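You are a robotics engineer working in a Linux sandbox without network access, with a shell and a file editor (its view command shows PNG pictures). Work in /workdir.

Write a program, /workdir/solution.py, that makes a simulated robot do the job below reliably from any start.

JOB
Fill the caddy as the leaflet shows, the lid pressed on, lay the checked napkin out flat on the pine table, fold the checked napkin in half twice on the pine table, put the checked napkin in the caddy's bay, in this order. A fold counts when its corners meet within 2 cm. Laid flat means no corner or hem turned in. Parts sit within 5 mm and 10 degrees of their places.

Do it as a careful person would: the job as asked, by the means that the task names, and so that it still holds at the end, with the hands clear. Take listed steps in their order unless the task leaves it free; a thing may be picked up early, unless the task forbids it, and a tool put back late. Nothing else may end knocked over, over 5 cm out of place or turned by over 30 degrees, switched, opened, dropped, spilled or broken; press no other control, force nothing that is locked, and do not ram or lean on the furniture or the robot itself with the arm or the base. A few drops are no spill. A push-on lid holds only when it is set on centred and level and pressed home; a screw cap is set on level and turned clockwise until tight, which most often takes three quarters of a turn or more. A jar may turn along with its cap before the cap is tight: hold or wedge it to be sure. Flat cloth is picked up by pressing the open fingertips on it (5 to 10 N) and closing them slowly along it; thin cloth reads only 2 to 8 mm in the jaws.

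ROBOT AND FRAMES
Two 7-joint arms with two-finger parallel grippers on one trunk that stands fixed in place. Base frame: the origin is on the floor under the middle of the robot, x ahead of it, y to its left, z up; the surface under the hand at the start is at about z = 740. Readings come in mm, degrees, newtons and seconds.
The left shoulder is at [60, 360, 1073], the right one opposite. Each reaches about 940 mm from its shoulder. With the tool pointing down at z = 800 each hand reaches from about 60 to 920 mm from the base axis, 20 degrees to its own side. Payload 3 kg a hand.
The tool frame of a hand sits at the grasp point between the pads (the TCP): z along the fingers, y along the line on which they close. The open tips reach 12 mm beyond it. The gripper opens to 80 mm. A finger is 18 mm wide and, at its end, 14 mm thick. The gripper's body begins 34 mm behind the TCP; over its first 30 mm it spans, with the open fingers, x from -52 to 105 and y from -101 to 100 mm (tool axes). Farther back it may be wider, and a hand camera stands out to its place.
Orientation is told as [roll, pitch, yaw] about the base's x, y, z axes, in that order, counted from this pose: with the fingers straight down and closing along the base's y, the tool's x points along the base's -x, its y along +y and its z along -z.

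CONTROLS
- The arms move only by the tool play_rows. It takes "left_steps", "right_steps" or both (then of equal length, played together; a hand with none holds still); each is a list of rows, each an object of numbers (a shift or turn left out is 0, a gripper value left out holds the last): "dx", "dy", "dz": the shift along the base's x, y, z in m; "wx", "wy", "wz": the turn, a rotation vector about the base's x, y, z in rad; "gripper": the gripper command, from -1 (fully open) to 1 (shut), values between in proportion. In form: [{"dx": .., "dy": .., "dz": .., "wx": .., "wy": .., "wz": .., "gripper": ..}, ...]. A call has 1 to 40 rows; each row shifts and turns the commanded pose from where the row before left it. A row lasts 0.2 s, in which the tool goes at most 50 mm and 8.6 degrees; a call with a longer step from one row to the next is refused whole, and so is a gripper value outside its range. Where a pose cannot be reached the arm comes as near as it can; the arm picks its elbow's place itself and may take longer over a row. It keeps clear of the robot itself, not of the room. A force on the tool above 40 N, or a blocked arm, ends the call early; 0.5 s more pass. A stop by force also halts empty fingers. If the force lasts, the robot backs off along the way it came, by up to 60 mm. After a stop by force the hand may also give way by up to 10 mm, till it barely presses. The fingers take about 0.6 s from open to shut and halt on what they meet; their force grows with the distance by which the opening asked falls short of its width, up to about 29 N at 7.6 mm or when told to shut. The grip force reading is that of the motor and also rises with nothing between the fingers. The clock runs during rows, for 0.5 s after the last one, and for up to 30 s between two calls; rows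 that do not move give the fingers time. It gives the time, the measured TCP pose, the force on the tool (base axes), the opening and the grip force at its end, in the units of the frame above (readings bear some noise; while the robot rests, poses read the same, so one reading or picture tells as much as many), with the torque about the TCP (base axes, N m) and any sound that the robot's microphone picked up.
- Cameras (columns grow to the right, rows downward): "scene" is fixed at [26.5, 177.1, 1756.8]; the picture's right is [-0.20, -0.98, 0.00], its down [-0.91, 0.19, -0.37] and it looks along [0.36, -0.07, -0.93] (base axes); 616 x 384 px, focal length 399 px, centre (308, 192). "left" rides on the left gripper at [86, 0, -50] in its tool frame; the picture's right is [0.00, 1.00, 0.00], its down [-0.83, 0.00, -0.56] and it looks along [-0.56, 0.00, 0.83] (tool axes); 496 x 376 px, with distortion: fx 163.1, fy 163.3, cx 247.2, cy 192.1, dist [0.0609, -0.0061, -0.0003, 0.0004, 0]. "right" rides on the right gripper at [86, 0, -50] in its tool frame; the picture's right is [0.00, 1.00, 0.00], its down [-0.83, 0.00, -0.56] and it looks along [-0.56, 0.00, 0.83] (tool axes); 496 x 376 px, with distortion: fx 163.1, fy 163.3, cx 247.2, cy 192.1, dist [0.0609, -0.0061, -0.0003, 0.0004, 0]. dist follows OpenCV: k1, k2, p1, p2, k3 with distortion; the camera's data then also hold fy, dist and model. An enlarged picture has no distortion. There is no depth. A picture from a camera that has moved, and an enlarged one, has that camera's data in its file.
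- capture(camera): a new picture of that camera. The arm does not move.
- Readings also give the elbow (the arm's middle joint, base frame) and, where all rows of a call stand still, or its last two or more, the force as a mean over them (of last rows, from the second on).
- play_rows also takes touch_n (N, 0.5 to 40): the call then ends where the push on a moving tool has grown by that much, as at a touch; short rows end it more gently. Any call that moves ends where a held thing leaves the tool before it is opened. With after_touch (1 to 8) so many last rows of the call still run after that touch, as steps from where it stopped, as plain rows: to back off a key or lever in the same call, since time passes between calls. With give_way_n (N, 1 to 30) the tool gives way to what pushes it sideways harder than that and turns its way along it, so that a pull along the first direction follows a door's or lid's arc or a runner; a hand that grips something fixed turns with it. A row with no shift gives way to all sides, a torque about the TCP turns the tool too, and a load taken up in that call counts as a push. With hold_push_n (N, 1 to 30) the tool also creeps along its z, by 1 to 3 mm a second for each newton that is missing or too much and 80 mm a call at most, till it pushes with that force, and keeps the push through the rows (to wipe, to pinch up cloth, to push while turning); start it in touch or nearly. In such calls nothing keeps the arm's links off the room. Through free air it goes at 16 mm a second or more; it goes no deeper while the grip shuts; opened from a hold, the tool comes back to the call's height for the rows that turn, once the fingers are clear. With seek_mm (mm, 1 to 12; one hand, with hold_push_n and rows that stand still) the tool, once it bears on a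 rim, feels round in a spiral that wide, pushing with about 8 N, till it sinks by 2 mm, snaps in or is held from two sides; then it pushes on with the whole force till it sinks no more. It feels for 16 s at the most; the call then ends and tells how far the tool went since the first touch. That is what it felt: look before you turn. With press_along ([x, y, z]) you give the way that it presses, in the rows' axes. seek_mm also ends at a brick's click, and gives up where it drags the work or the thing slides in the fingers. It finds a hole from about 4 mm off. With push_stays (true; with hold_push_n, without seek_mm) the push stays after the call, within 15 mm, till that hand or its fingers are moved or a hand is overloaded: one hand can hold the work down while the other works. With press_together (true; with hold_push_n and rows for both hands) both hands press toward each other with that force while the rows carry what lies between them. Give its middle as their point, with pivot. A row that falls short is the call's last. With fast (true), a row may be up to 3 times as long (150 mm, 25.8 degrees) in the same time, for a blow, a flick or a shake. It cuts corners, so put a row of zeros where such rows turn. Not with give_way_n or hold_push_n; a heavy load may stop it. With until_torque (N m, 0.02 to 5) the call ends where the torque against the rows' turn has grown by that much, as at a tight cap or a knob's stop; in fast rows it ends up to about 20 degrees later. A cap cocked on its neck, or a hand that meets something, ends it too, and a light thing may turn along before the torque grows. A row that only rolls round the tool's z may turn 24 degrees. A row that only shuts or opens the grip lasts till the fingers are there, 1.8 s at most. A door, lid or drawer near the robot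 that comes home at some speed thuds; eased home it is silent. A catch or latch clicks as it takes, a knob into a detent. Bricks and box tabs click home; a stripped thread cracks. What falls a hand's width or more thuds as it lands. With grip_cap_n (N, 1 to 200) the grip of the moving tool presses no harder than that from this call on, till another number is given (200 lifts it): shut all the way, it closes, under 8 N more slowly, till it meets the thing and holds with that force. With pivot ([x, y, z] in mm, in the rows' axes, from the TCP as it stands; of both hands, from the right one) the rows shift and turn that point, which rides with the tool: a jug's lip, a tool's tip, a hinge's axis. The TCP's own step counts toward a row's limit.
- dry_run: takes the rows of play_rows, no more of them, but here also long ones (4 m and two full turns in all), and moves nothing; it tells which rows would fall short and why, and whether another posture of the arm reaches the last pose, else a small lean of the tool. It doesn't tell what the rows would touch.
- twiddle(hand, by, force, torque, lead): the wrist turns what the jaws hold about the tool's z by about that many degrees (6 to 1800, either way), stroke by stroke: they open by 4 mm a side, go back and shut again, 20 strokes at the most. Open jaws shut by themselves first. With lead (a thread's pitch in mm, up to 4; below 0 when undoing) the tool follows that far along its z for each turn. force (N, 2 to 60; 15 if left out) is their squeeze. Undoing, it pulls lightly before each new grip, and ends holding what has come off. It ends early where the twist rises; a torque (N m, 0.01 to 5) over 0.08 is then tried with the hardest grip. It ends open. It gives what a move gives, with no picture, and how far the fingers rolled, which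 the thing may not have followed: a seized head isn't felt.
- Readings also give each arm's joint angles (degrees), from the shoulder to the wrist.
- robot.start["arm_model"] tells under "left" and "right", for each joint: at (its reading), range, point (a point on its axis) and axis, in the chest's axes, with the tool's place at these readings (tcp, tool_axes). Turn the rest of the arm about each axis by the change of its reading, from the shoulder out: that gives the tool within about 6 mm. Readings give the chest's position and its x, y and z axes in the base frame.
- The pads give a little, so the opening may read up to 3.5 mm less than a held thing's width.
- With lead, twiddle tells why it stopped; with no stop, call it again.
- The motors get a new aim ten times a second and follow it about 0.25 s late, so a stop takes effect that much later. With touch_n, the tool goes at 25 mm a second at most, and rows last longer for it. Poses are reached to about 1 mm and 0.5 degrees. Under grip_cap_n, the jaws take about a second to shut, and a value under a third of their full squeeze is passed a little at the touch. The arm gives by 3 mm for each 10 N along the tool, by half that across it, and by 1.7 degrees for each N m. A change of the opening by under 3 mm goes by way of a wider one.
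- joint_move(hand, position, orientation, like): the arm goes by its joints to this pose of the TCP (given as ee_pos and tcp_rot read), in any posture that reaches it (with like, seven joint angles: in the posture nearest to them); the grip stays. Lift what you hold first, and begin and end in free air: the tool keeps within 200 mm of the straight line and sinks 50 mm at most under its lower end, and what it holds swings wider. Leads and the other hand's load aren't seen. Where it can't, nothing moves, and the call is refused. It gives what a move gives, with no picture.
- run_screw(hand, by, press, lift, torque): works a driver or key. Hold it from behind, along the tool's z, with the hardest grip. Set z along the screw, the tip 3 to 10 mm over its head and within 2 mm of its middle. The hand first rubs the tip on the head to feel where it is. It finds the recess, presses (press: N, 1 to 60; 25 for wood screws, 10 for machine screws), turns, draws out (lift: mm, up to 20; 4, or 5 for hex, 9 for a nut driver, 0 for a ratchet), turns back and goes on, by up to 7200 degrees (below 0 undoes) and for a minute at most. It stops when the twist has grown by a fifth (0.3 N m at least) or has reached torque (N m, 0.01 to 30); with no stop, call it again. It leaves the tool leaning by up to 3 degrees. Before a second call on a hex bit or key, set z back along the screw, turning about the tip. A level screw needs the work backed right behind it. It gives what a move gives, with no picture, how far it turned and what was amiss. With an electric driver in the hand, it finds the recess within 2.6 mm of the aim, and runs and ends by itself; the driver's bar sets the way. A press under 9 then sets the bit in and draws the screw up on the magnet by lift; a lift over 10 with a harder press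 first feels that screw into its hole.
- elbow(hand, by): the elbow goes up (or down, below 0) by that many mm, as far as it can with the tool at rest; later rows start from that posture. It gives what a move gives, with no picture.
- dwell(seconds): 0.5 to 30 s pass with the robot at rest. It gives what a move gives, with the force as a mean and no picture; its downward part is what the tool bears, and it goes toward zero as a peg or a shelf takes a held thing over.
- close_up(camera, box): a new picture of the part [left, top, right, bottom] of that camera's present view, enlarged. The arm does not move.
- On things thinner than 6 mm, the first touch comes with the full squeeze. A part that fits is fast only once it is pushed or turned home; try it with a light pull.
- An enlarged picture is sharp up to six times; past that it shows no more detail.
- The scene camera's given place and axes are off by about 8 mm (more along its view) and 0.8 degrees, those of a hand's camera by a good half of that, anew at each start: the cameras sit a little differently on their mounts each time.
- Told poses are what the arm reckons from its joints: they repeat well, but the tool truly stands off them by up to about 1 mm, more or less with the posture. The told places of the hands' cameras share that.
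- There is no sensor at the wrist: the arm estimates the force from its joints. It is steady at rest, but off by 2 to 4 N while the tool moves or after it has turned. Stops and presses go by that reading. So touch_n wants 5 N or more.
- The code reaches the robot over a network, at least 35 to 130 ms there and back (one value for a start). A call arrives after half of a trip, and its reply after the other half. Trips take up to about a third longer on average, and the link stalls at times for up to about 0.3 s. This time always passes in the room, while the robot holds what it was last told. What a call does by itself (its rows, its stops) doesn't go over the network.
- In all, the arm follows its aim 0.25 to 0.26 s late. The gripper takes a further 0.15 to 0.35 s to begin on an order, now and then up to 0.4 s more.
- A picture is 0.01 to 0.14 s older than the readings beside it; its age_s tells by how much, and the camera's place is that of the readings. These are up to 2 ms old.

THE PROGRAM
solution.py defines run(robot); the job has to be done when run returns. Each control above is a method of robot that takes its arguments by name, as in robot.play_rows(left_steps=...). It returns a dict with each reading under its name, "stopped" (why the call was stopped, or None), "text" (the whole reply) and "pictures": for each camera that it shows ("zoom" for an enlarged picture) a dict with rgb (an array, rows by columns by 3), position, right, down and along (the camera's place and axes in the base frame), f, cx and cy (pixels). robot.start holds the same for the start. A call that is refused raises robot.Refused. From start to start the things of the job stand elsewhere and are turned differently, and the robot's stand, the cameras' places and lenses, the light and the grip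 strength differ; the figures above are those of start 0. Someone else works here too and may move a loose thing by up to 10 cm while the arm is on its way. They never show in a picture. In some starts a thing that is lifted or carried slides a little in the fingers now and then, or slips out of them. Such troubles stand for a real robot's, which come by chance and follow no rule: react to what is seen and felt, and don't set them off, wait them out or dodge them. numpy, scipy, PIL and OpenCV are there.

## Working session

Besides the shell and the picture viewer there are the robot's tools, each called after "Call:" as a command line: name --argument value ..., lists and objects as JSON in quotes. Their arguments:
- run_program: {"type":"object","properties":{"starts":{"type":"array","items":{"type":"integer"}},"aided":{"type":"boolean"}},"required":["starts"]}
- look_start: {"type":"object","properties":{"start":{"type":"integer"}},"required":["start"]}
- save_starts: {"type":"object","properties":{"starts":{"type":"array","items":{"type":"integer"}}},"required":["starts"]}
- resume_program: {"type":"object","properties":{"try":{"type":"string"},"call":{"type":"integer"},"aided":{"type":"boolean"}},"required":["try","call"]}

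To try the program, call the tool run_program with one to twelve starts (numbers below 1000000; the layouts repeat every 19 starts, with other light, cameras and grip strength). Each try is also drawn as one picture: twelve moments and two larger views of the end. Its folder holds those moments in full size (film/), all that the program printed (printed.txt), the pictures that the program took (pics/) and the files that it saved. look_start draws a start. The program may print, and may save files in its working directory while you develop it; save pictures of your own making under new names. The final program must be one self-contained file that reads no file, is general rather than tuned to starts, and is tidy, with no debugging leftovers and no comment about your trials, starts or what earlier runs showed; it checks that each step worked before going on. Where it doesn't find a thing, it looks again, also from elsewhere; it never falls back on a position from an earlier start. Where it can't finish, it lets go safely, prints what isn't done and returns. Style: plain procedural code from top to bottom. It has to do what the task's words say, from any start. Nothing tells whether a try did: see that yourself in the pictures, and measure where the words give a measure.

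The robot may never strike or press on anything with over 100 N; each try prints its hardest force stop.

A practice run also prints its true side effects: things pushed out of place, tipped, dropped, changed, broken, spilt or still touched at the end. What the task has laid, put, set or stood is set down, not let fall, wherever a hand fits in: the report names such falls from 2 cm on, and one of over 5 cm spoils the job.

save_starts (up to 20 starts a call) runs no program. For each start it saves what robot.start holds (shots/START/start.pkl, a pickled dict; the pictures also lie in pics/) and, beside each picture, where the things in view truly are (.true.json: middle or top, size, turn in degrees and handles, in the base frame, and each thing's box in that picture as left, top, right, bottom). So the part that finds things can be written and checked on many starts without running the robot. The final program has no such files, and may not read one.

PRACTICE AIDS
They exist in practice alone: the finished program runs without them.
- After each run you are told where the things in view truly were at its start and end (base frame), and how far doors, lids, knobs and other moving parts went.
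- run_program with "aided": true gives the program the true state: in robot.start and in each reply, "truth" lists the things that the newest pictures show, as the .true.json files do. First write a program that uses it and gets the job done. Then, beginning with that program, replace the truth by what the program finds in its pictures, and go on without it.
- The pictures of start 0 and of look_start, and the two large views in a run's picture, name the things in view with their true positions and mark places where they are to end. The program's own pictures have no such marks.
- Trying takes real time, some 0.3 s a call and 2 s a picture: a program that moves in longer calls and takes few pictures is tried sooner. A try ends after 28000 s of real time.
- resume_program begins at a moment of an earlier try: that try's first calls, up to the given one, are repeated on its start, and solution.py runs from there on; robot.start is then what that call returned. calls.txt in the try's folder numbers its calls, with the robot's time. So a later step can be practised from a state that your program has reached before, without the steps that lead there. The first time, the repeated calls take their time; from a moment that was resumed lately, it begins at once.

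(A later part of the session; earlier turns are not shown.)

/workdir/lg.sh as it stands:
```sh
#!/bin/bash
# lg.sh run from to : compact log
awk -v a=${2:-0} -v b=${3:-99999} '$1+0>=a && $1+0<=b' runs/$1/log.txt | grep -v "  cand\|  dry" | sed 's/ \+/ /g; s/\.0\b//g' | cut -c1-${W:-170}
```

```bash
cd /workdir && cat f/50_parts_vis.py; W=210 ./lg.sh 067_start212 100 116; W=210 ./lg.sh 067_start212 152 168
```

```text
# ---------------------------------------------------------------- finding the parts

# A part's pose is the middle of its base and its axis. Its shape is a cylinder (radius, lower end, upper end), its
# whole height, and a ring that shows on top (radius, height): the cap's dome, the butter, the knob.
SHAKERS = ('salt', 'pepper', 'chili')
CYLINDER = dict.fromkeys(SHAKERS, (15.9, 2.0, 61.0)) | {'pot': (21.0, 1.5, 41.7), 'lid': (24.4, 0.8, 11.0)}
HEIGHT = dict.fromkeys(SHAKERS, 64.0) | {'pot': 42.0, 'lid': 27.0}
RING = dict.fromkeys(SHAKERS, (15.9, 60.5)) | {'pot': (18.0, 41.0), 'lid': (8.0, 25.0)}
BOARD = 12.0


def dot(a, b):
    return (a * b).sum(-1, keepdims=True)


def part_outline(name, base, axis, eye, sunk=0.0):
    """For each pose, as the eye sees it: the outline and the top ring with their ways outward, and the flank."""
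    radius, low, high = CYLINDER[name]
    low = max(low, sunk)
    base, axis = base[:, None], axis[:, None]
    rise = dot(eye - base, axis)
    near = eye - base - rise * axis
    away = np.sqrt(dot(near, near)) + 1e-6
    near = near / away
    side = np.cross(axis, near)
    graze = np.arccos(np.minimum(radius / away, 1))
    share = np.linspace(-0.95, 0.95, 20)[:, None]

    def spoke(angle):
        return np.cos(angle) * near + np.sin(angle) * side

    points, outward = [], []
    for height, sign in ((low, -1), (high, 1)):
        arc = spoke(np.where(sign * (rise - height) > 0, np.pi + share * (np.pi - graze), share * graze))
        points += [base + height * axis + radius * arc,
                   base + (low + (share + 1) / 2 * (high - low)) * axis + radius * spoke(sign * graze)]
        outward += [arc + sign * axis, spoke(sign * graze + 0 * share)]
    points.append(base + RING[name][1] * axis + RING[name][0] * spoke(np.pi * share))
    outward.append(spoke(np.pi * share) - np.cos(np.pi * share) * axis)
    flank = base + radius * spoke(0.6 * graze * share) + (low + np.resize([0.15, 0.35, 0.55], (20, 1)) * (high - low)) * axis
    return np.stack(points, 1), np.stack(outward, 1), flank


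def part_likeness(name, view, colour):
    like = likeness(colour, view['hand'])
    if name in SHAKERS:
        return np.maximum(like['grey'], like['red']) if name == 'chili' else like['grey']
    return np.maximum(like['yellow'], np.maximum(0.6 * like['pale'], 0.8 * like['glare']))


def part_scores(views, name, base, axis, margin, sunk=0.0):
    """How well each pose of the part agrees with the views, from 0 to 1: its edges, its top and its flank's colour."""
    shape, seen, colour, weight = np.zeros((4, len(base)))
    for view in views:
        eye = camera_pose(view)[0]
        points, outward, flank = part_outline(name, base, axis, eye, sunk)
        pixels = project(view, points)
        inner, inside = sample(view, project(view, points - margin * outward))
        if not inside.any():
            continue
        outer, _ = sample(view, project(view, points + margin * outward))
        length = np.linalg.norm(np.gradient(pixels, axis=2), axis=-1) + 1e-6
        length[:, :4] *= 0.65 / length[:, :4].sum((1, 2), keepdims=True)
        length[:, 4] *= 0.35 / length[:, 4].sum(1, keepdims=True)
        length *= inside
        share = length.sum((1, 2))
        difference = np.stack([(inner - outer).mean(-1), *(2 * tint for tint in tints(inner - outer))], -1)
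        step = np.tanh(np.linalg.norm(difference, axis=-1) / 0.35)
        contrast = part_likeness(name, view, inner) - part_likeness(name, view, outer)
        crown = (base + RING[name][1] * axis)[:, None]
        crown = crown + (points[:, 4] - crown) * np.resize([0.3, 0.75, 0.55], (20, 1)) + axis[:, None]
        top = likeness(sample(view, project(view, crown))[0], view['hand'])
        body = sample(view, project(view, flank))[0]
        like = likeness(body, view['hand'])
        if name in SHAKERS:
            contrast[:, 4] = part_likeness('salt', view, inner[:, 4]) - part_likeness('salt', view, outer[:, 4])
            beside = sample(view, project(view, points[:, :4] + 8 * outward[:, :4]))[0]
            light = ramp(body[..., 1].mean(1) - np.median(beside[..., 1], (1, 2)), -0.6, -0.2)
            red = like['red'].mean(1)
            top = np.maximum(top['grey'].mean(1) ** 2, 0.7 * ramp(axis[:, 2], 0.5, 0.3))
            own = red if name == 'chili' else (1 - red) ** 3 * (light if name == 'salt' else 1 - light)
        else:
            contrast[:, 4] = step[:, 4]
            top = np.maximum(top['pale' if name == 'pot' else 'yellow'], 0.9 * top['glare']).mean(1)
            top = np.where(dot(eye - base - HEIGHT[name] * axis, axis)[:, 0] > 20, top, 0.8)
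            own = part_likeness(name, view, body).mean(1)
        aslant = share ** 4 * ramp(dot(eye - base, axis)[:, 0] / np.linalg.norm(eye - base, axis=1), 0.97, 0.88)
        shape += (length * (0.55 * step + 0.45 * contrast)).sum((1, 2)) * (0.4 + 0.6 * top)
        seen, colour, weight = seen + share, colour + aslant * own, weight + aslant
    lowest = base[:, 2] + np.minimum(0, HEIGHT[name] * axis[:, 2]) - CYLINDER[name][0] * np.linalg.norm(axis[:, :2], axis=1)
    possible = ramp(lowest - views[0].get('floor', TABLE), -35, -3)
    return possible * shape / np.maximum(seen, min(len(views), 1.5)) * (0.4 + 0.6 * (colour + 0.07) / (weight + 0.1))


def fit_pose(views, name, base, axis, spread, lean, finest, sunk=0.0):
    """The best pose near the given one, by a search that narrows round its best tries; and its score."""
    random = np.random.default_rng(1)
    mean, scatter = np.zeros(6), np.diag(np.append(spread * np.ones(3), np.radians(lean) * np.ones(3)) ** 2)
    for margin in np.geomspace(max(0.7 * np.max(spread), finest), finest, 11):
        tries = random.multivariate_normal(mean, scatter, 110)
        axes = axis + np.cross(tries[:, 3:], axis)
        axes /= np.sqrt(dot(axes, axes))
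        bases = base + CYLINDER[name][2] * 0.7 * (axis - axes) + tries[:, :3]
        best = np.argsort(-part_scores(views, name, bases, axes, margin, sunk))[:15]
        scatter = 0.35 * scatter + 0.65 * (tries[best] - mean).T @ (tries[best] - mean) / len(best)
        mean = tries[best].mean(0)
    base, axis = bases[best].mean(0), unit(axes[best].mean(0))
    return base, axis, part_scores(views, name, base[None], axis[None], max(finest, 1.5), sunk)[0]


def top_signs(views, name, base, axis):
    """How much the end that the axis points to looks like the top.

    A shaker's cap differs from its flank; the butter in the pot is paler than the pot's outside."""
    signs, top = [], base + HEIGHT[name] * axis
    for view in views:
        eye = camera_pose(view)[0]
        points, _, flank = (spots[0] for spots in part_outline(name, base[None], axis[None], eye))
        ring = flank - dot(flank - base, axis) * axis
        end = ring + 54 * axis if name in SHAKERS else (top + points[4]) / 2
        (middle, end), inside = sample(view, project(view, np.array([ring + HEIGHT[name] / 2 * axis, end])))
        if inside.all() and name in SHAKERS:
            signs.append(np.abs(end - middle).mean())
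        elif inside.all() and unit(eye - top) @ axis > 0.2:
            signs.append(0.75 - np.median(tints(end)[1]) / max(0.1, np.percentile(tints(middle)[1], 80)))
    return np.mean(signs) if signs else 0.0


def fit_part(views, name, base, axis, spread, finest):
    """Like fit_pose, but a lying part is told top from bottom, and any other is upright unless it clearly leans."""
    free = fit_pose(views, name, base, axis, spread, 2 * spread, finest)
    reverse = free[0] + CYLINDER[name][2] * free[1], -free[1]
    if abs(free[1][2]) < 0.4 and name != 'lid' and top_signs(views, name, *reverse) > top_signs(views, name, *free[:2]):
        return fit_pose(views, name, *reverse, 2.5, 3.0, finest)
    if min(axis[2], free[1][2]) < 0.7:
        return free
    level = fit_pose(views, name, base + 0.7 * CYLINDER[name][2] * (axis - UP), UP, spread, 0.0, finest)
    return free if free[1][2] < np.cos(np.radians(9)) and free[2] > level[2] + 0.02 else level


def part_candidates(views, name, grid):
    """The likeliest few poses of the part on this map, standing or lying, with their scores."""
    radius, _, high = CYLINDER[name]

    def peaks(z, kinds, count):
        layers = [sample(view, project(view, at_height(grid, z))) for view in views]
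        likes = [(likeness(colour, view['hand']), inside) for view, (colour, inside) in zip(views, layers)]
        spots = []
        for kind in kinds:
            like = sum(like[kind] * inside for like, inside in likes) / np.maximum(sum(inside for _, inside in likes), 1)
            solid = cv2.blur(like, (5, 5) if name in SHAKERS else (9, 9)) ** 2 - 0.6 * cv2.blur(like, (19, 19))
            best = (solid == cv2.dilate(solid, np.ones((3, 3)))) & (solid > 0.08)
            spots.append(grid[best][np.argsort(-solid[best])[:count // len(kinds)]])
        return (np.concatenate(spots)[:, None] + floor_grid((-4, -4), (5, 5), 4.0).reshape(-1, 2)).reshape(-1, 2)

    tops = {'pot': ('pale', 'yellow'), 'lid': ('yellow',)}.get(name, ('grey',))
    seeds = [(at_height(peaks(z + high, tops, 20), z), UP) for z in TABLE + np.array([0, BOARD, 2 * BOARD])]
    if name != 'lid':
        flanks = {'pot': ('yellow',), 'chili': ('red', 'grey')}.get(name, ('grey',))
        spots = at_height(peaks(TABLE + radius + 4, flanks, 16), TABLE + radius + 4)
        seeds += [(spots[::2] - along * high * axis, axis) for along in (0.35, 0.7)
                  for axis in at_height(toward(np.arange(0, 360, 30)).T, 0.0)]
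    bases = np.concatenate([base for base, _ in seeds])
    axes = np.concatenate([np.broadcast_to(axis, base.shape) for base, axis in seeds])
    scores = part_scores(views, name, bases, axes, 4.0) * (0.8 + 0.2 * axes[:, 2]) if len(bases) else np.zeros(1)
    fits = []
    while len(fits) < 4 and scores.max() > max([0.15] + [0.55 * fit[2] for fit in fits]):
        best = np.argmax(scores)
        fits.append(fit_part(views, name, bases[best], axes[best], 5.0, 1.5))
        scores[(np.linalg.norm(bases - bases[best], axis=1) < 30) & (axes @ axes[best] > 0.5)] = 0
    return fits


def middle_of(name, base, axis):
    return base + axis * HEIGHT[name] / 2


def spot_parts(views, names, around, taken):
    """Poses of the named parts, each place going to the part that fits it best."""
    grid = floor_grid((225, around[1] - 480), around[:2] + [280, 480], 4.0)
    fits = [(score, name, base, axis) for name in names for base, axis, score in part_candidates(views, name, grid)]
    found, taken = {}, list(taken)
    for score, name, base, axis in sorted(fits, key=lambda fit: -fit[0]):
        middle = middle_of(name, base, axis)
        log('   cand', name, base, axis, score)  #D
        if score > 0.3 and name not in found and all(np.linalg.norm((middle - place)[:2]) > 26 for place in taken):
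            found[name] = (base, axis)
            taken.append(middle)
    return found


 100.8 #72 R[327.2,39.8,915][0.2,-7.9,98.5] F[2.4,-2.2,-1.5] g79.9 j5,2,50 
 100.8 inspect chili [322.37,64.7,739.59] [0,0,1] 0.54
 100.8 is chili [0.22,0.22,0.55]
 100.8 hold right 0.17 [0,0,-1]
 103.8 #75 R[321.7,64.4,837.5][0.2,0,59.8] F[1.8,-2.8,-2.2] g79.9 j21,20,33 
 103.8 still 0.4
 103.8 final chili [322.37,64.81,739.21] [0,0,1] 0.49
 105.6 #77 R[322.4,64.6,817.3][-0.2,-0.1,60.3] F[0.9,-1.9,-2.6] g54.1 j24,23,30 
 107.3 #78 R[322,65.1,789.4][-0.2,-0.2,59.8] F[0.7,0.5,0.6] g54.1 j27,27,26 
 108.9 #79 R[322.2,65.1,789.5][0.1,0,59.9] F[0.3,0.9,-1] g31.3 j27,27,27 
 108.9 hold right 0.47 [0,0,-1]
 110.6 #81 R[322.7,64.6,871.9][0.1,0,59.8] F[0.1,-1,-0.9] g31.3 j18,14,37 
 112.9 #82 R[414.4,-128.5,872.1][0.3,0.1,29.5] F[-1.1,-0.8,0] g0 j3,1,29 row 9 (right hand): the held thing left the tool {'stopped in row 9 (right hand)': 'the held thing left the tool; the commanded pose is n
 114.7 #83 R[408.8,50.2,1010.2][0.1,15,0.2] F[0.9,0.9,0.7] g79.9 j12,9,34 
 152.7 #112 R[351.6,-92,910.4][0.1,-8,85] F[0.8,-2.6,-1.4] g79.9 j48,-10,-6 
 152.7 inspect chili [326.22,-86.85,768.41] [0.81,0.58,0.01] 0.44
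 152.7 is chili [0.17,0.16,0.46]
 152.7 hold right 70.29 [0.11,-0.45,-0.89]
 158.2 #115 R[360.8,-34.8,814.7][26.2,-8.5,-148.8] F[-0.5,-3.5,-0.4] g79.9 j57,19,-4 
 158.2 still 0.65
 158.2 final chili [325.92,-86.88,768.85] [0.81,0.58,-0] 0.5
 160 #117 R[363.2,-43,796.8][26.1,-8.5,-148.4] F[1.1,-4.6,-1.5] g54.1 j57,21,-4 
 161.6 #118 R[364.2,-51,782.5][26.1,-8.5,-148.4] F[-1.5,1.2,0.8] g54.1 j56,23,-5 row 1 (right hand): force changed by as much as was asked {'stopped in row 1 (right hand)': "the force on the tool changed by as 
 163 #119 R[357.6,-23.2,836.1][26.1,-8.4,-148.4] F[-1,1.2,-0.9] g54.1 j57,17,-2 
```

```bash
cd /workdir && W=210 ./lg.sh 067_start219 97 121;  W=210 ./lg.sh 067_start219 236 300; W=210 ./lg.sh 067_start221 158 166
```

```text
 97.3 #56 L[364.5,47.6,899][0,-7.9,-88] F[0,2.2,2.7] g80.1 j9,-2,36 
 97.3 inspect salt [366.93,-8.76,756.13] [-0.04,1,0.01] 0.6
 97.3 is salt [0.62,0.26,0.26]
 97.3 hold left 33.06 [-0.03,-0.25,-0.97]
 99.9 #59 L[366.7,54.6,805.6][-2.7,-14.4,-86.9] F[1.3,1.1,4.4] g80.1 j10,17,34 
 99.9 still 0.5
 99.9 final salt [366.91,-9.05,756.02] [-0.04,1,-0.01] 0.57
 101.8 #61 L[365.5,48.5,787.5][-2.5,-14.8,-86.5] F[2,1.9,3.4] g54.1 j12,21,32 
 103.5 #62 L[365.4,42.3,759.7][-2.8,-14.3,-87] F[1.1,0.3,0.3] g54.1 j16,27,28 
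 104.9 #63 L[365.5,42.4,759.7][-2.8,-14.3,-86.9] F[0.9,0.6,0.2] g31.5 j16,27,28 
 107 #65 L[365.3,42.8,879.3][-2.7,-14.3,-86.8] F[0.2,-0.9,-0.6] g31.5 j9,1,37 
 109.6 #66 L[478.6,-159.4,821.5][-2.6,-14.4,-86.9] F[-0.9,0,-0.1] g31.5 j29,39,20 
 112.2 #67 L[478.3,-159.1,780.4][-2.6,-14.4,-86.9] F[-0.4,1.2,0.4] g31.5 j31,44,19 row 2 (left hand): force changed by as much as was asked {'stopped in row 2 (left hand)': "the force on the tool changed by as 
 113.6 #68 L[478.3,-159.2,780.5][-2.5,-14.3,-86.9] F[-0.5,1.6,0.7] g45.4 j31,44,19 
 115 #69 L[478.2,-158.5,849.9][-2.5,-14.4,-86.9] F[1.9,1.8,0.3] g45.4 j28,36,22 
 119.3 #70 L[399,540.4,1050.4][-0.1,0,9.8] F[-2.2,-2.7,-1.3] g80.1 j-23,-27,-4 
 236.4 #143 L[511.5,-156.5,812.6][0.4,-11.1,0.8] F[-1.4,-2.3,-2.1] g80.1 j31,44,21 
 236.4 still 0.49
 236.4 final salt [571.13,-155.91,762.57] [-1,-0.01,-0.02] 0.52
 238.2 #145 L[514.7,-156.4,792.3][0.4,-11.1,0.2] F[-0.7,-1.5,-0.6] g54.1 j30,46,21 
 239.9 #146 L[521.2,-156.4,765.9][0.4,-11.1,0.2] F[-0.8,-0.7,-0.6] g54.1 j31,50,19 
 241.8 #147 L[521.3,-156.3,765.9][0.4,-11.1,0.6] F[-0.3,0,-0.9] g31.5 j31,50,19 
 241.8 hold left 54.99 [0.99,-0,-0.17]
 244.1 #149 L[521,-155.9,910.1][0.4,-11,0.6] F[0.9,-1.9,-1.4] g31.5 j27,35,25 
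 249.7 #150 L[534.7,-156.5,910.4][0.6,80.5,-179.3] F[-1,0.6,-3.8] g31.5 j41,37,19 
 251.4 #151 L[534.2,-155.4,809.6][-1.8,80.1,178] F[1,1.8,-2.7] g31.5 j44,50,16 
 252.2 #152 L[534.3,-155.1,808.6][1,80.2,-179.2] F[1.2,2,-2.9] g31.5 j44,50,16 
 253.8 #153 L[533.6,-156.4,795.5][1.1,80.2,-179.2] F[0,-0.8,0] g31.5 j45,52,16 row 1 (left hand): force changed by as much as was asked {'stopped in row 1 (left hand)': "the force on the tool changed by as much
 253.8 lowered salt [-0.51,-0.99,-0.24]
 255.2 #154 L[533.3,-155.3,795.2][1.1,80.2,-179.2] F[0,-1.7,0.3] g42.3 j45,52,16 
 257.3 #155 L[488.8,-155.2,828.1][0.9,80.5,-179.2] F[-0.3,1.4,-0.9] g80.1 j47,46,17 
 264.2 #156 L[399.9,541.4,1049.4][-0.1,-0.4,10.1] F[-1.1,-4.2,1.5] g80.1 j-21,-27,-6 
 267.8 #157 R[514.7,-148.6,921.3][-0.2,-8,-16.9] F[-1.8,1,-3.6] g80.1 j-7,4,32 
 270.4 #159 R[527.7,-177.8,920.4][0.1,-8,63.4] F[-0.5,1.2,-0.6] g80.1 j-17,5,37 
 270.4 inspect salt [500.36,-155.12,745.3] [0,0,1] 0.73
 270.4 is salt [0.74,0.32,0.32]
 270.4 hold right 0.5 [0,0,-1]
 273.5 #162 R[499.6,-155.5,842.6][0,0.2,19.9] F[-1.5,0.9,-2] g80.1 j-4,15,27 
 273.5 still 0.72
 273.5 final salt [500.29,-154.96,745.8] [0,0,1] 0.72
 275.3 #164 R[499.8,-154.7,824.3][0,-0.2,20] F[-1.5,1.4,-2] g54.1 j-2,18,25 
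 277 #165 R[500.3,-154.6,795.8][0,-0.2,20] F[-0.1,-0.7,0.6] g54.1 j0,23,21 
 278.9 #166 R[500.3,-154.9,795.8][0,0.1,20] F[0,-1,-0.1] g31.5 j0,23,21 
 278.9 hold right 0.48 [-0,-0,-1]
 280.2 #168 R[500.9,-155.2,832.6][0,0.2,20] F[1.1,-1,-1] g31.5 j-3,17,26 
 282.1 #169 R[623.8,-309,831.9][0.2,-0.2,9.9] F[-0.5,-0.5,1.3] g31.5 j-14,26,18 
 282.1 confirm [-2.93,4.72,3.02] 0.18
 284 #171 R[503.3,-265.2,1013.4][-0.2,3.3,12] F[0.2,-0.3,-0.8] g31.5 j-14,-11,25 
 284 confirm [-1.77,5.99,2.92] 0.34
 284 hold right 0.38 [-0,-0,-1]
 285 #174 
 287.2 #175 R[627.5,-299.1,832.1][0.1,0.1,10.2] F[1.1,-1.4,-0.7] g31.5 j-15,27,20 
 287.2 confirm [0.82,-0.95,0.18] 0.19
 289.8 #177 R[505.3,-258.8,1012.7][-0.1,2.9,12.5] F[0.5,-1.1,-0.8] g31.5 j-16,-11,28 
 289.8 confirm [1.12,0.23,0.01] 0.37
 289.8 hold right 0.38 [-0,-0,-1]
 291.6 #180 
 293.8 #181 R[628,-297.3,832][0,0.2,10.3] F[0.4,-1,-0.3] g31.5 j-16,27,21 
 293.8 confirm [-1.56,-1.62,0.38] 0.17
 295.6 #183 R[504.9,-260.3,1013.3][0.1,2.8,12.6] F[0.9,-0.5,-1.5] g31.5 j-17,-11,29 
 295.6 confirm [-0.9,0.37,0.05] 0.36
 295.6 hold right 0.4 [-0,-0,-1]
 296.6 #186 
 298.8 #187 R[535.4,-148.6,831.9][0.1,0.1,20.1] F[0.6,-0.4,-0.7] g31.5 j-5,22,27 
 299.8 #188 R[534.4,-148.5,810.2][-0.3,0.2,20.1] F[0.6,0.3,0.1] g31.5 j-5,25,26 
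 158.4 #114 R[425.7,-129.1,911.2][0.1,-8,74.2] F[3,-0.5,0.7] g80 j51,-5,-19 
 158.4 inspect lid [431.78,-106.05,757.59] [-0.46,0.2,0.86] 0.75
 158.4 is lid [0.8]
 158.4 hold right 2.31 [0.46,-0.2,-0.86]
 161.4 #117 R[397.3,-91.3,823.3][-30.2,-3.3,60.7] F[1.6,-0.9,0.1] g80 j51,11,-10 
 161.4 still 0.72
 161.4 final lid [432.3,-106.05,757.82] [-0.49,0.17,0.86] 0.7
 163.5 #119 R[406,-95.2,803.9][-30.1,-3.3,60.8] F[2.1,-0.5,0.9] g36.8 j54,16,-14 
 165.2 #120 R[419.5,-101.4,781.9][-30.1,-3.3,61.2] F[-1.7,-0.3,3.2] g36.8 j53,21,-15 
```

```bash
cd /workdir && grep -v '  #[0-9]' runs/067_start212/log.txt | cut -c1-130 | grep -v "elbow\|cand" | awk '$1>190' | grep -v "survey pot\|survey lid"; ls runs/067_start221/*.pkl | head -40 | tr '\n' ' '; ls runs/067_start212/*.pkl | tr '\n' ' '; cat util.py | head -40
```

```text
 197.5 inspect chili [379.13,-46.41,773.62] [-0.83,-0.55,0.05] 0.53
 197.5    is chili [0.2,0.2,0.55]
 197.5    hold left 33.16 [-0.03,0.26,-0.97]
 202.8    still 0.27
 210.6 confirm [-0.02,0.12,0.02] 0.92
 241.2 inspect chili [523.31,-252.38,746.91] [0.0,0.0,1.0] 0.27
 241.2    is chili [0.28,0.67,0.28]
 249.4 confirm [-0.06,-0.29,-0.01] 0.91
 261.8 survey chili [379.88,-49.49,761.41] [-0.81,-0.55,0.19]
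 276.8 inspect chili [379.35,-46.83,772.99] [-0.84,-0.54,0.06] 0.54
 276.8    is chili [0.2,0.19,0.56]
 276.8    hold left 29.39 [-0.02,0.25,-0.97]
 283.7    still 0.27
 291.6 confirm [-0.37,-0.23,0.06] 0.92
 315.0 inspect chili [523.45,-252.98,746.23] [0.0,0.0,1.0] 0.27
 315.0    is chili [0.29,0.68,0.29]
 317.6 confirm [0.15,0.4,-0.04] 0.92
 330.8 survey chili [380.32,-49.84,761.77] [-0.82,-0.55,0.17]
 343.3 inspect chili [326.8,-86.58,768.09] [0.81,0.59,0.0] 0.44
 343.3    is chili [0.17,0.17,0.45]
 343.3    hold right 72.25 [0.11,-0.45,-0.89]
 349.0    still 0.62
 349.0 final chili [325.9,-86.79,769.12] [0.81,0.59,-0.01] 0.49
 359.8 confirm [0.11,0.09,-0.07] 0.92
 384.4 inspect chili [523.63,-252.88,746.23] [0.0,0.0,1.0] 0.27
 384.4    is chili [0.29,0.67,0.29]
 387.8 confirm [-0.15,0.12,0.07] 0.93
 399.3 survey chili [380.19,-49.37,762.52] [-0.81,-0.56,0.16]
 418.2 inspect chili [378.77,-46.48,773.66] [-0.83,-0.55,0.07] 0.53
 418.2    is chili [0.2,0.19,0.55]
 418.2    hold left 32.03 [-0.04,0.26,-0.97]
 425.2    still 0.26
 425.2 GIVEUP the chili is not in its place in the caddy
runs/067_start221/k01_cal.pkl runs/067_start221/k02_cal.pkl runs/067_start221/k03_survey.pkl runs/067_start221/k04_insp.pkl runs/067_start221/k05_fin.pkl runs/067_start221/k06_re.pkl runs/067_start221/k07_held.pkl runs/067_start221/k08_insp.pkl runs/067_start221/k09_fin.pkl runs/067_start221/k10_re.pkl runs/067_start221/k11_held.pkl runs/067_start221/k12_insp.pkl runs/067_start221/k13_fin.pkl runs/067_start221/k14_re.pkl runs/067_start221/k15_held.pkl runs/067_start221/k16_insp.pkl runs/067_start221/k17_fin.pkl runs/067_start221/k18_re.pkl runs/067_start221/k19_held.pkl runs/067_start221/k20_insp.pkl runs/067_start221/k21_fin.pkl runs/067_start221/k22_survey.pkl runs/067_start221/k23_insp.pkl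 runs/067_start221/k24_fin.pkl runs/067_start221/k25_re.pkl runs/067_start221/k26_survey.pkl runs/067_start221/k27_insp.pkl runs/067_start221/k28_re.pkl runs/067_start221/k29_survey.pkl runs/067_start221/k30_insp.pkl runs/067_start221/k31_fin.pkl runs/067_start221/k32_re.pkl runs/067_start221/k33_re.pkl runs/067_start221/k34_survey.pkl runs/067_start221/k35_insp.pkl runs/067_start221/k36_fin.pkl runs/067_start221/k37_re.pkl runs/067_start221/k38_survey.pkl runs/067_start221/k39_insp.pkl runs/067_start221/k40_re.pkl runs/067_start212/k01_cal.pkl runs/067_start212/k02_cal.pkl runs/067_start212/k03_survey.pkl runs/067_start212/k04_insp.pkl runs/067_start212/k05_fin.pkl runs/067_start212/k06_re.pkl runs/067_start212/k07_held.pkl runs/067_start212/k08_insp.pkl runs/067_start212/k09_fin.pkl runs/067_start212/k10_re.pkl runs/067_start212/k11_held.pkl runs/067_start212/k12_insp.pkl runs/067_start212/k13_fin.pkl runs/067_start212/k14_survey.pkl runs/067_start212/k15_insp.pkl runs/067_start212/k16_fin.pkl runs/067_start212/k17_insp.pkl runs/067_start212/k18_fin.pkl runs/067_start212/k19_re.pkl runs/067_start212/k20_survey.pkl runs/067_start212/k21_insp.pkl runs/067_start212/k22_fin.pkl runs/067_start212/k23_re.pkl runs/067_start212/k24_survey.pkl runs/067_start212/k25_insp.pkl runs/067_start212/k26_re.pkl runs/067_start212/k27_survey.pkl runs/067_start212/k28_insp.pkl runs/067_start212/k29_fin.pkl runs/067_start212/k30_re.pkl runs/067_start212/k31_survey.pkl runs/067_start212/k32_insp.pkl runs/067_start212/k33_re.pkl runs/067_start212/k34_survey.pkl runs/067_start212/k35_insp.pkl runs/067_start212/k36_fin.pkl runs/067_start212/k37_re.pkl runs/067_start212/k38_survey.pkl runs/067_start212/k39_insp.pkl runs/067_start212/k40_re.pkl runs/067_start212/k41_survey.pkl runs/067_start212/k42_insp.pkl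 runs/067_start212/k43_fin.pkl import json,cv2,numpy as np,glob
def load(f):
    p=json.load(open(f[:-4]+'.json'))
    for k in ('position','right','down','along','dist'):
        if k in p: p[k]=np.array(p[k])
    p['rgb']=cv2.imread(f)[:,:,::-1].copy(); return p
def sheet(ims,cols,f='v/a.png'):
    H=max(i.shape[0] for i in ims); W=max(i.shape[1] for i in ims)
    L=[]
    for i in ims:
        if i.ndim==2: i=np.dstack([i]*3)
        o=np.zeros((H,W,3),np.uint8); o[:i.shape[0],:i.shape[1]]=i; L.append(o)
    while len(L)%cols: L.append(L[0]*0)
    cv2.imwrite(f,np.vstack([np.hstack(L[i:i+cols]) for i in range(0,len(L),cols)])[:,:,::-1])
def truth(s):
    T={}
    for c in ('scene','left','right'):
        for t in json.load(open(f'shots/{s%19}/pics/000_{c}.true.json'))['things']: T[t['name']]=t
    return T
```

```bash
cd /workdir && for r in 210 213 215 216 217 218 220; do echo == $r; grep -A1 -B2 "FOLDED 2" runs/067_start$r/log.txt | grep "TRUE\|QUAD" | cut -c1-200; done; echo; awk '$1>414 && $1<560' runs/067_start214/log.txt | grep -v "press" | cut -c1-170 | sed -n '28,75p'
```

```text
== 210
 464.5 TRUE look [[590,88,741],[596,92,745],[611,87,745],[587,84,742]] 0.26 758.0
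 464.5 QUAD [[439.0,82.0],[440.0,245.0],[606.0,242.0],[608.0,88.0]] [163.0,166.0,154.0,170.0] [2.0,2.0,5.0,1.0] 6.29 0.26 weave 0.53
 763.6 TRUE look [[565,65,756],[574,62,743],[570,58,751],[581,62,754]] 0.26 757.0
 763.6 QUAD [[416.0,67.0],[430.0,230.0],[588.0,215.0],[582.0,57.0]] [163.0,158.0,159.0,166.0] [5.0,1.0,0.0,4.0] 4.88 0.25 weave 0.48
== 213
 392.8 TRUE look [[586,110,741],[582,122,760],[579,106,756],[577,123,743]] 0.26 766.0
 392.8 QUAD [[428.0,112.0],[436.0,271.0],[595.0,265.0],[586.0,101.0]] [159.0,159.0,164.0,159.0] [2.0,1.0,4.0,7.0] 7.12 0.25 weave 0.69
== 215
 582.9 TRUE look [[599,57,752],[614,62,741],[596,62,741],[608,83,741]] 0.27 764.0
 582.9 QUAD [[445.0,64.0],[455.0,225.0],[624.0,230.0],[616.0,56.0]] [161.0,169.0,174.0,171.0] [9.0,1.0,17.0,10.0] 16.92 0.27 weave 0.78
 895.5 TRUE look [[614,70,747],[612,66,742],[614,63,743],[618,68,745]] 0.26 755.0
 895.5 QUAD [[456.0,66.0],[457.0,227.0],[616.0,224.0],[620.0,66.0]] [161.0,159.0,158.0,165.0] [0.0,2.0,2.0,5.0] 5.26 0.25 weave 0.79
== 216
 440.9 TRUE look [[609,199,741],[511,333,751],[612,195,754],[605,188,742]] 0.25 770.0
 440.9 QUAD [[462.0,208.0],[478.0,369.0],[640.0,349.0],[618.0,189.0]] [161.0,163.0,162.0,157.0] [4.0,2.0,3.0,6.0] 5.66 0.25 weave 0.01
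== 217
 779.0 TRUE look [[601,130,743],[604,135,753],[597,123,753],[598,125,741]] 0.25 758.0
 779.0 QUAD [[443.0,125.0],[447.0,290.0],[609.0,281.0],[605.0,125.0]] [165.0,162.0,156.0,162.0] [1.0,2.0,6.0,6.0] 6.08 0.25 weave 0.75
== 218
 450.7 TRUE look [[581,44,741],[574,53,755],[575,36,759],[584,43,749]] 0.26 759.0
 450.7 QUAD [[423.0,40.0],[429.0,200.0],[587.0,198.0],[583.0,32.0]] [160.0,158.0,166.0,160.0] [4.0,1.0,5.0,5.0] 5.4 0.25 weave 0.46
== 220
 782.3 TRUE look [[602,78,741],[569,85,757],[576,72,765],[593,65,741]] 0.27 774.0
 782.3 QUAD [[425.0,75.0],[446.0,237.0],[603.0,224.0],[597.0,58.0]] [163.0,158.0,166.0,173.0] [12.0,2.0,0.0,10.0] 11.64 0.26 weave 0.02

 459.3    #316 L[582.2,429.7,817.8][-19.7,-0.1,-94.1] F[-1.6,3.2,1.9] g1.8 j-134,-47,124 R[556.3,134.4,817.4][20.0,0.2,86.1] F[0.7,0.2,1.2] g1.8 j27,56,21  {'stops so far
 459.3 hems left [634.34,439.85] [12.54,0.06]
 459.3 hems right [603.13,122.93] [14.84,3.65]
 459.3 TRUE aimed [[636,441,741],[577,428,806],[557,131,820],[602,125,747]] 0.5 820.0
 461.1    #319 L[621.9,432.8,778.5][-20.0,0.1,-93.6] F[-2.2,2.6,0.8] g1.8 j-141,-55,129 R[583.1,137.3,778.8][20.0,-0.1,86.4] F[0.3,-0.6,-0.2] g1.8 j28,65,19  {'stops so f
 461.1 TRUE landed [[648,442,741],[617,431,767],[584,134,782],[599,127,747]] 0.5 782.0
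 461.1 1.8 1.8
 462.5    #321 L[621.9,432.9,778.4][-20.0,0.1,-93.6] F[-1.3,2.9,0.8] g23.9 j-141,-55,129 R[583.0,137.4,778.7][20.0,-0.1,86.4] F[0.0,-0.1,0.0] g23.9 j28,65,19  {'stops so 
 464.2    #322 L[667.7,430.4,763.2][7.8,0.0,-93.6] F[-1.1,1.0,0.0] g23.9 j-140,-53,134 R[628.2,135.9,762.8][-7.7,-0.2,86.4] F[0.2,0.2,-1.1] g23.9 j35,59,8  {'stops so far
 465.8    #323 L[667.8,429.9,849.6][7.9,0.0,-93.6] F[0.1,1.8,-0.3] g23.9 j-133,-45,124 R[628.3,135.5,849.9][-7.6,-0.2,86.4] F[0.7,-1.1,-0.6] g23.9 j34,49,9  {'stops so fa
 470.1    #324 R[399.7,-540.0,1049.3][0.0,0.1,-10.2] F[2.9,-0.2,-0.7] g80.1 j-7,-29,-19  {'stops so far': '1, the hardest at 40 N'}
 473.1    #325 L[573.9,287.0,1039.6][0.4,14.8,0.2] F[3.9,2.2,3.4] g80.1 j-97,-49,87  {'stops so far': '1, the hardest at 40 N'}
 473.1    elbow left [-98.0,-49.0,87.0,111.0,44.0,92.0,-25.0] [174.0, 138.1, 1283.1]
 475.4    #326   {'left hand out of reach, approached as far as the arm can': 'row 1', 'stops so far': '1, the hardest at 40 N'}
 475.4 TRUE look [[649,442,741],[628,433,751],[604,127,749],[600,125,741]] 0.5 752.0
 475.4 FOLDED 1
 475.4 QUAD [[442.0,142.0],[489.0,467.0],[647.0,443.0],[601.0,125.0]] [329.0,160.0,321.0,159.0] [3.0,1.0,3.0,1.0] 3.83 0.51 weave 0.9
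 477.6    #329 L[544.4,294.2,820.2][0.1,0.1,-8.3] F[2.7,1.0,4.0] g80.1 j-130,-23,142  {'stops so far': '1, the hardest at 40 N'}
 477.6    still left 480 [1.0,1.0,4.0]
 479.7    #331 L[544.4,294.1,763.9][0.1,0.1,-8.3] F[4.1,2.1,4.7] g80.1 j-129,-35,143  {'stops so far': '1, the hardest at 40 N'}
 481.8    #332 L[545.9,294.4,754.0][0.0,-0.2,-8.3] F[2.9,1.4,10.6] g80.1 j-128,-37,143  {'stops so far': '1, the hardest at 40 N'}
 483.2    #333   {'stops so far': '1, the hardest at 40 N'}
 491.6    #334 L[533.0,213.3,754.1][0.0,0.3,-89.9] F[-0.1,3.3,5.8] g80.1 j-119,-37,143  {'stops so far': '1, the hardest at 40 N'}
 493.1    #335 L[532.1,213.1,846.9][0.0,0.3,-90.0] F[-0.7,1.5,0.6] g80.1 j-106,-24,127  {'stops so far': '1, the hardest at 40 N'}
 495.9    #336 L[569.2,212.6,1039.2][0.2,14.9,0.0] F[1.9,1.0,3.8] g80.1 j-93,-32,97  {'stops so far': '1, the hardest at 40 N'}
 495.9    elbow left [-94.0,-32.0,97.0,110.0,32.0,84.0,-8.0] [152.9, 187.8, 1334.7]
 497.2    #337   {'left hand out of reach, approached as far as the arm can': 'row 1', 'stops so far': '1, the hardest at 40 N'}
 497.2 TRUE look [[697,140,741],[684,159,751],[375,132,749],[374,136,741]] 0.5 752.0
 497.2 QUAD [[372.0,134.0],[367.0,294.0],[693.0,302.0],[698.0,141.0]] [161.0,325.0,161.0,326.0] [0.0,1.0,1.0,3.0] 3.36 0.51 weave 0.87
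 500.6    #340 L[466.6,253.3,820.0][2.0,0.0,-88.4] F[-0.3,0.2,1.4] g80.1 j-119,-14,140  {'stops so far': '1, the hardest at 40 N'}
 502.1    #341 L[378.7,277.0,804.6][1.7,-0.1,-88.4] F[0.0,1.4,1.8] g80.1 j-117,-7,141  {'stops so far': '1, the hardest at 40 N'}
 505.8    #342 R[382.8,119.9,866.5][-2.0,0.0,87.4] F[1.1,-1.0,0.5] g80.1 j42,22,13  {'right hand out of reach, approached as far as the arm can': 'row 16 (row 16: the arm
 506.6    #343 R[383.2,119.4,870.6][-2.1,-0.2,87.3] F[2.1,-0.3,-0.8] g80.1 j42,22,13  {'right hand out of reach, approached as far as the arm can': 'row 1 (row 1: the arm
 506.6    joint move right [382.47,147.8,820.0]
 506.6    refused joint_move it found no way there; nothing moved
 508.2    #344 L[378.3,276.8,804.9][1.7,-0.1,-88.5] F[0.3,0.7,1.6] g29.9 j-116,-7,141 R[383.5,120.1,871.0][-2.1,-0.2,87.3] F[0.9,0.3,0.6] g29.9 j42,22,13  {'stops so far'
 509.6    #345 L[378.5,276.4,850.2][1.8,0.0,-88.4] F[1.3,1.2,0.2] g29.9 j-112,12,117 R[383.3,119.9,890.2][-2.1,-0.2,87.3] F[0.9,-0.3,-0.6] g29.9 j42,19,14  {'stops so far
 513.6    #346 R[398.7,-539.4,1051.1][0.4,-0.1,-9.9] F[2.4,0.4,-2.2] g79.8 j-7,-29,-19  {'stops so far': '1, the hardest at 40 N'}
 516.4    #347 L[567.3,216.4,1039.1][0.0,15.1,0.0] F[3.1,1.9,2.9] g79.8 j-112,-11,124  {'stops so far': '1, the hardest at 40 N'}
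 516.4 TRUE look [[697,140,741],[684,159,751],[375,132,749],[374,136,741]] 0.5 752.0
 516.4 QUAD [[372.0,133.0],[368.0,294.0],[693.0,301.0],[697.0,141.0]] [161.0,325.0,161.0,325.0] [0.0,1.0,1.0,3.0] 2.9 0.51 weave 0.87
 519.7    #350 L[466.8,255.1,819.9][2.1,-0.2,-88.8] F[-0.4,0.2,1.1] g79.8 j-122,-13,142  {'stops so far': '1, the hardest at 40 N'}
 521.0    #351 L[377.5,276.2,805.1][2.1,-0.2,-88.8] F[-0.5,0.7,1.5] g79.8 j-115,-7,140  {'stops so far': '1, the hardest at 40 N'}
 524.8    #352 R[383.4,116.4,868.7][-1.7,0.0,86.8] F[1.0,0.4,-1.0] g79.8 j41,22,14  {'right hand out of reach, approached as far as the arm can': 'row 16 (row 16: the arm
 525.5    #353 R[383.9,116.6,870.3][-1.8,0.1,86.7] F[0.9,-0.6,-0.2] g79.8 j41,22,14  {'right hand out of reach, approached as far as the arm can': 'row 1 (row 1: the arm 
 525.5    joint move right [382.5,147.65,820.0]
 525.5    refused joint_move it found no way there; nothing moved
 527.4    #354 L[378.2,276.0,804.9][2.0,-0.2,-88.8] F[-1.2,1.9,1.6] g30.4 j-115,-7,140 R[383.9,116.6,870.4][-1.8,0.1,86.7] F[1.4,-0.7,-0.2] g30.4 j41,22,14  {'stops so fa
```

```bash
cd /workdir && cat fo.py | head -40; python3 fo.py 066; python3 fo.py 067
```

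```text
import sys,glob,re,numpy as np
# per hand: carried corner minus the corner under it (x along, y left), fold 1; fold 2: corners relative to the bottom far ones
for d in sorted(sum((glob.glob('runs/'+a+'*') for a in sys.argv[1:]),[])):
    L=open(d+'/log.txt').read().split('\n'); pin=''; st=None
    for i,l in enumerate(L):
        if ' pinch ' in l: pin=' '.join(l.split()[2:])
        m=re.search(r'TRUE (\w+) (\[\[.*\]\])',l)
        if not m: continue
        c=np.array(eval(m.group(2)),float); tag=m.group(1)
        if tag=='drawn':
            o=np.argsort(c[:,0]); near=sorted(o[:2],key=lambda k:-c[k,1]); far=sorted(o[2:],key=lambda k:-c[k,1])
            two=abs(c[near[0],1]-c[near[1],1])<100; st=True
            print('\n'+d[5:].replace('_start','/'),'F2' if two else 'F1',pin,'y0=%d'%c[:,1].min(),end=' ')
            if two:
                near=sorted(o[:2],key=lambda k:-c[k,2]); far=sorted(o[2:],key=lambda k:c[k,2])
        if st and tag in('landed','look'):
            f=lambda v:str(v.astype(int).tolist()).replace(' ','')
            if two: print(tag[:2],'N',*[f(c[k]-c[far].mean(0)) for k in near],'F',f((c[far[1]]-c[far[0]])[:2]),end=' | ')
            else: print(tag[:2],'L',f(c[near[0]]-c[far[0]]),'R',f(c[near[1]]-c[far[1]]),end=' | ')
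            if tag=='look': st=None

066/152 F1 1.6 1.9 flat 328 y0=174 la L [-17,5,30] R [-16,10,35] | lo L [-7,8,0] R [14,3,4] | 
066/152 F2 2.8 8.4 flat 302 y0=175 la N [-29,17,32] [-32,-7,24] F [6,4] | lo N [-10,12,8] [-13,-9,16] F [7,4] | 
066/152 F1 1.9 1.9 flat 315 y0=189 la L [-20,-13,27] R [-20,4,24] | lo L [-2,-1,0] R [11,5,11] | 
066/152 F2 4.0 7.8 flat 298 y0=181 la N [-25,6,32] [-25,16,17] F [-2,-2] | lo N [7,-1,11] [-3,15,14] F [-4,-4] | 
066/155 F1 1.1 1.7 flat 350 y0=66 la L [-16,5,9] R [-17,13,33] | lo L [-6,3,-3] R [0,11,2] | 
066/155 F2 3.2 2.8 flat 304 y0=72 la N [-27,5,31] [-32,-1,17] F [-2,-6] | lo N [8,3,0] [4,1,10] F [-1,-8] | 
066/156 F1 1.7 1.7 flat 340 y0=109 la L [-18,2,37] R [-16,14,31] | lo L [-5,11,4] R [14,8,0] | 
066/156 F2 2.6 2.0 flat 305 y0=108 la N [-28,1,22] [-101,128,2] F [7,2] | lo N [-3,0,14] [-103,129,2] F [8,1] | 
066/157 F1 2.0 1.7 flat 343 y0=125 la L [-18,4,21] R [-18,8,15] | lo L [6,3,12] R [5,8,6] | 
066/157 F2 7.8 9.6 flat 331 y0=135 la N [-22,6,39] [-136,82,8] F [1,-5] | lo N [0,2,5] [-129,84,8] F [1,-5] | 
066/160 F1 2.0 2.0 flat 340 y0=103 la L [-18,4,34] R [-22,11,37] | lo L [-3,1,4] R [2,3,0] | 
066/160 F2 3.5 3.1 flat 301 y0=119 la N [-32,5,23] [-32,10,21] F [0,3] | lo N [-2,5,15] [-9,12,15] F [0,3] | 
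066/160 F1 2.0 2.0 flat 339 y0=132 la L [-23,9,6] R [-17,11,28] | lo L [-14,-6,1] R [11,6,-1] | 
066/160 F2 3.9 9.8 flat 303 y0=126 la N [-28,19,15] [-18,2,13] F [6,-14] | lo N [7,12,10] [5,-3,13] F [11,-17] | 
066/162 F1 1.8 2.0 flat 343 y0=-18 la L [-26,-6,24] R [-17,8,22] | lo L [-3,-3,11] R [10,4,11] | 
066/162 F2 2.2 5.7 flat 340 y0=19 la N [-36,1,31] [-176,114,6] F [-4,3] | lo N [9,2,8] [-131,149,10] F [2,6] | 
066/164 F1 1.7 2.0 flat 345 y0=144 la L [-17,0,34] R [-19,6,25] | lo L [-4,2,0] R [-19,6,20] | 
066/164 F2 3.1 2.0 flat 328 y0=167 la N [-28,26,45] [-30,6,32] F [2,3] | lo N [5,20,0] [-2,-3,6] F [2,3] | 
066/166 F1 1.7 1.7 flat 321 y0=124 la L [-20,-13,36] R [-20,-5,26] | lo L [3,-5,1] R [5,-9,1] | 
066/166 F2 3.6 1.8 flat 340 y0=126 la N [-24,8,43] [-135,89,2] F [-7,-3] | lo N [0,6,3] [-105,103,2] F [-7,-2] | 
066/167 F1 1.6 1.9 flat 338 y0=151 la L [-15,-2,36] R [-19,11,26] | lo L [-6,8,6] R [16,12,8] | 
066/167 F2 3.4 2.3 flat 302 y0=134 la N [-22,-12,45] [-30,7,20] F [6,7] | lo N [9,-12,2] [1,9,14] F [6,6] | 
066/168 F1 1.7 1.7 flat 316 y0=28 la L [-16,6,32] R [-13,8,37] | lo L [-4,7,1] R [3,6,2] | 
066/168 F2 2.9 2.3 flat 326 y0=18 la N [-22,2,48] [-31,6,24] F [5,3] | lo N [9,1,2] [3,3,13] F [5,5] | 
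067/210 F1 1.9 1.7 flat 328 y0=77 la L [-25,-3,25] R [-18,0,25] | lo L [3,-3,3] R [0,-5,-1] | 
067/210 F2 1.9 2.1 flat 307 y0=73 la N [-20,-1,41] [-27,7,25] F [-3,-3] | lo N [22,1,3] [7,6,3] F [-3,-4] | 
067/210 F1 1.9 1.7 flat 334 y0=54 la L [-34,17,29] R [-20,4,36] | lo L [3,-4,8] R [6,-1,1] | 
067/210 F2 2.7 2.1 flat 311 y0=57 la N [-19,7,37] [-24,9,23] F [-4,-4] | lo N [9,2,7] [-7,5,9] F [-4,-4] | 
067/213 F1 1.8 2.2 flat 326 y0=117 la L [-27,-6,25] R [-22,12,33] | lo L [-10,-8,9] R [14,10,6] | 
067/213 F2 2.1 3.3 flat 303 y0=110 la N [-24,-11,20] [-33,11,14] F [-8,10] | lo N [-2,-10,14] [0,5,18] F [-9,13] | 
067/214 F1 1.8 1.8 flat 340 y0=124 la L [-31,-11,26] R [-15,7,35] | lo L [-21,-9,10] R [4,2,8] | 
067/215 F1 1.7 1.9 flat 335 y0=47 la L [-12,-2,34] R [-24,10,27] | lo L [21,-10,2] R [2,2,10] | 
067/215 F2 2.9 2.4 flat 342 y0=62 la N [-20,0,44] [-23,-3,38] F [-11,-26] | lo N [12,-10,0] [-3,-15,11] F [-12,-21] | 
067/215 F1 1.9 1.7 flat 328 y0=61 la L [-12,12,23] R [-29,15,33] | lo L [3,6,2] R [4,11,-2] | 
067/215 F2 4.3 2.4 flat 343 y0=64 la N [-23,9,36] [-27,19,25] F [4,-3] | lo N [5,3,2] [1,5,4] F [2,-3] | 
067/216 F1 1.8 2.1 flat 328 y0=177 la L [-28,4,19] R [-26,11,31] | lo L [-38,-5,13] R [-26,15,18] | 
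067/216 F2 2.4 2.1 flat 309 y0=182 la N [-32,0,20] [-125,117,19] F [-3,-9] | lo N [5,1,12] [-96,139,9] F [-4,-11] | 
067/217 F1 1.7 1.9 flat 334 y0=103 la L [-11,6,20] R [-24,11,37] | lo L [-4,5,4] R [-9,6,3] | 
067/217 F2 2.9 3.6 flat 303 y0=123 la N [-30,9,20] [-31,-1,16] F [3,5] | lo N [4,7,11] [-2,-4,11] F [3,5] | 
067/218 F1 1.8 2.0 flat 346 y0=36 la L [-27,1,26] R [-22,9,34] | lo L [1,5,7] R [13,3,5] | 
067/218 F2 3.2 10.3 flat 331 y0=41 la N [-37,-5,27] [-38,10,20] F [3,-1] | lo N [-7,-7,14] [-8,9,10] F [3,-1] | 
067/220 F1 1.8 1.6 flat 337 y0=47 la L [-14,-3,36] R [-16,22,44] | lo L [9,-4,2] R [14,0,2] | 
067/220 F2 2.5 2.4 flat 312 y0=64 la N [-42,12,42] [-56,8,42] F [-10,-13] | lo N [-28,13,16] [-21,0,24] F [-9,-13] | 
```

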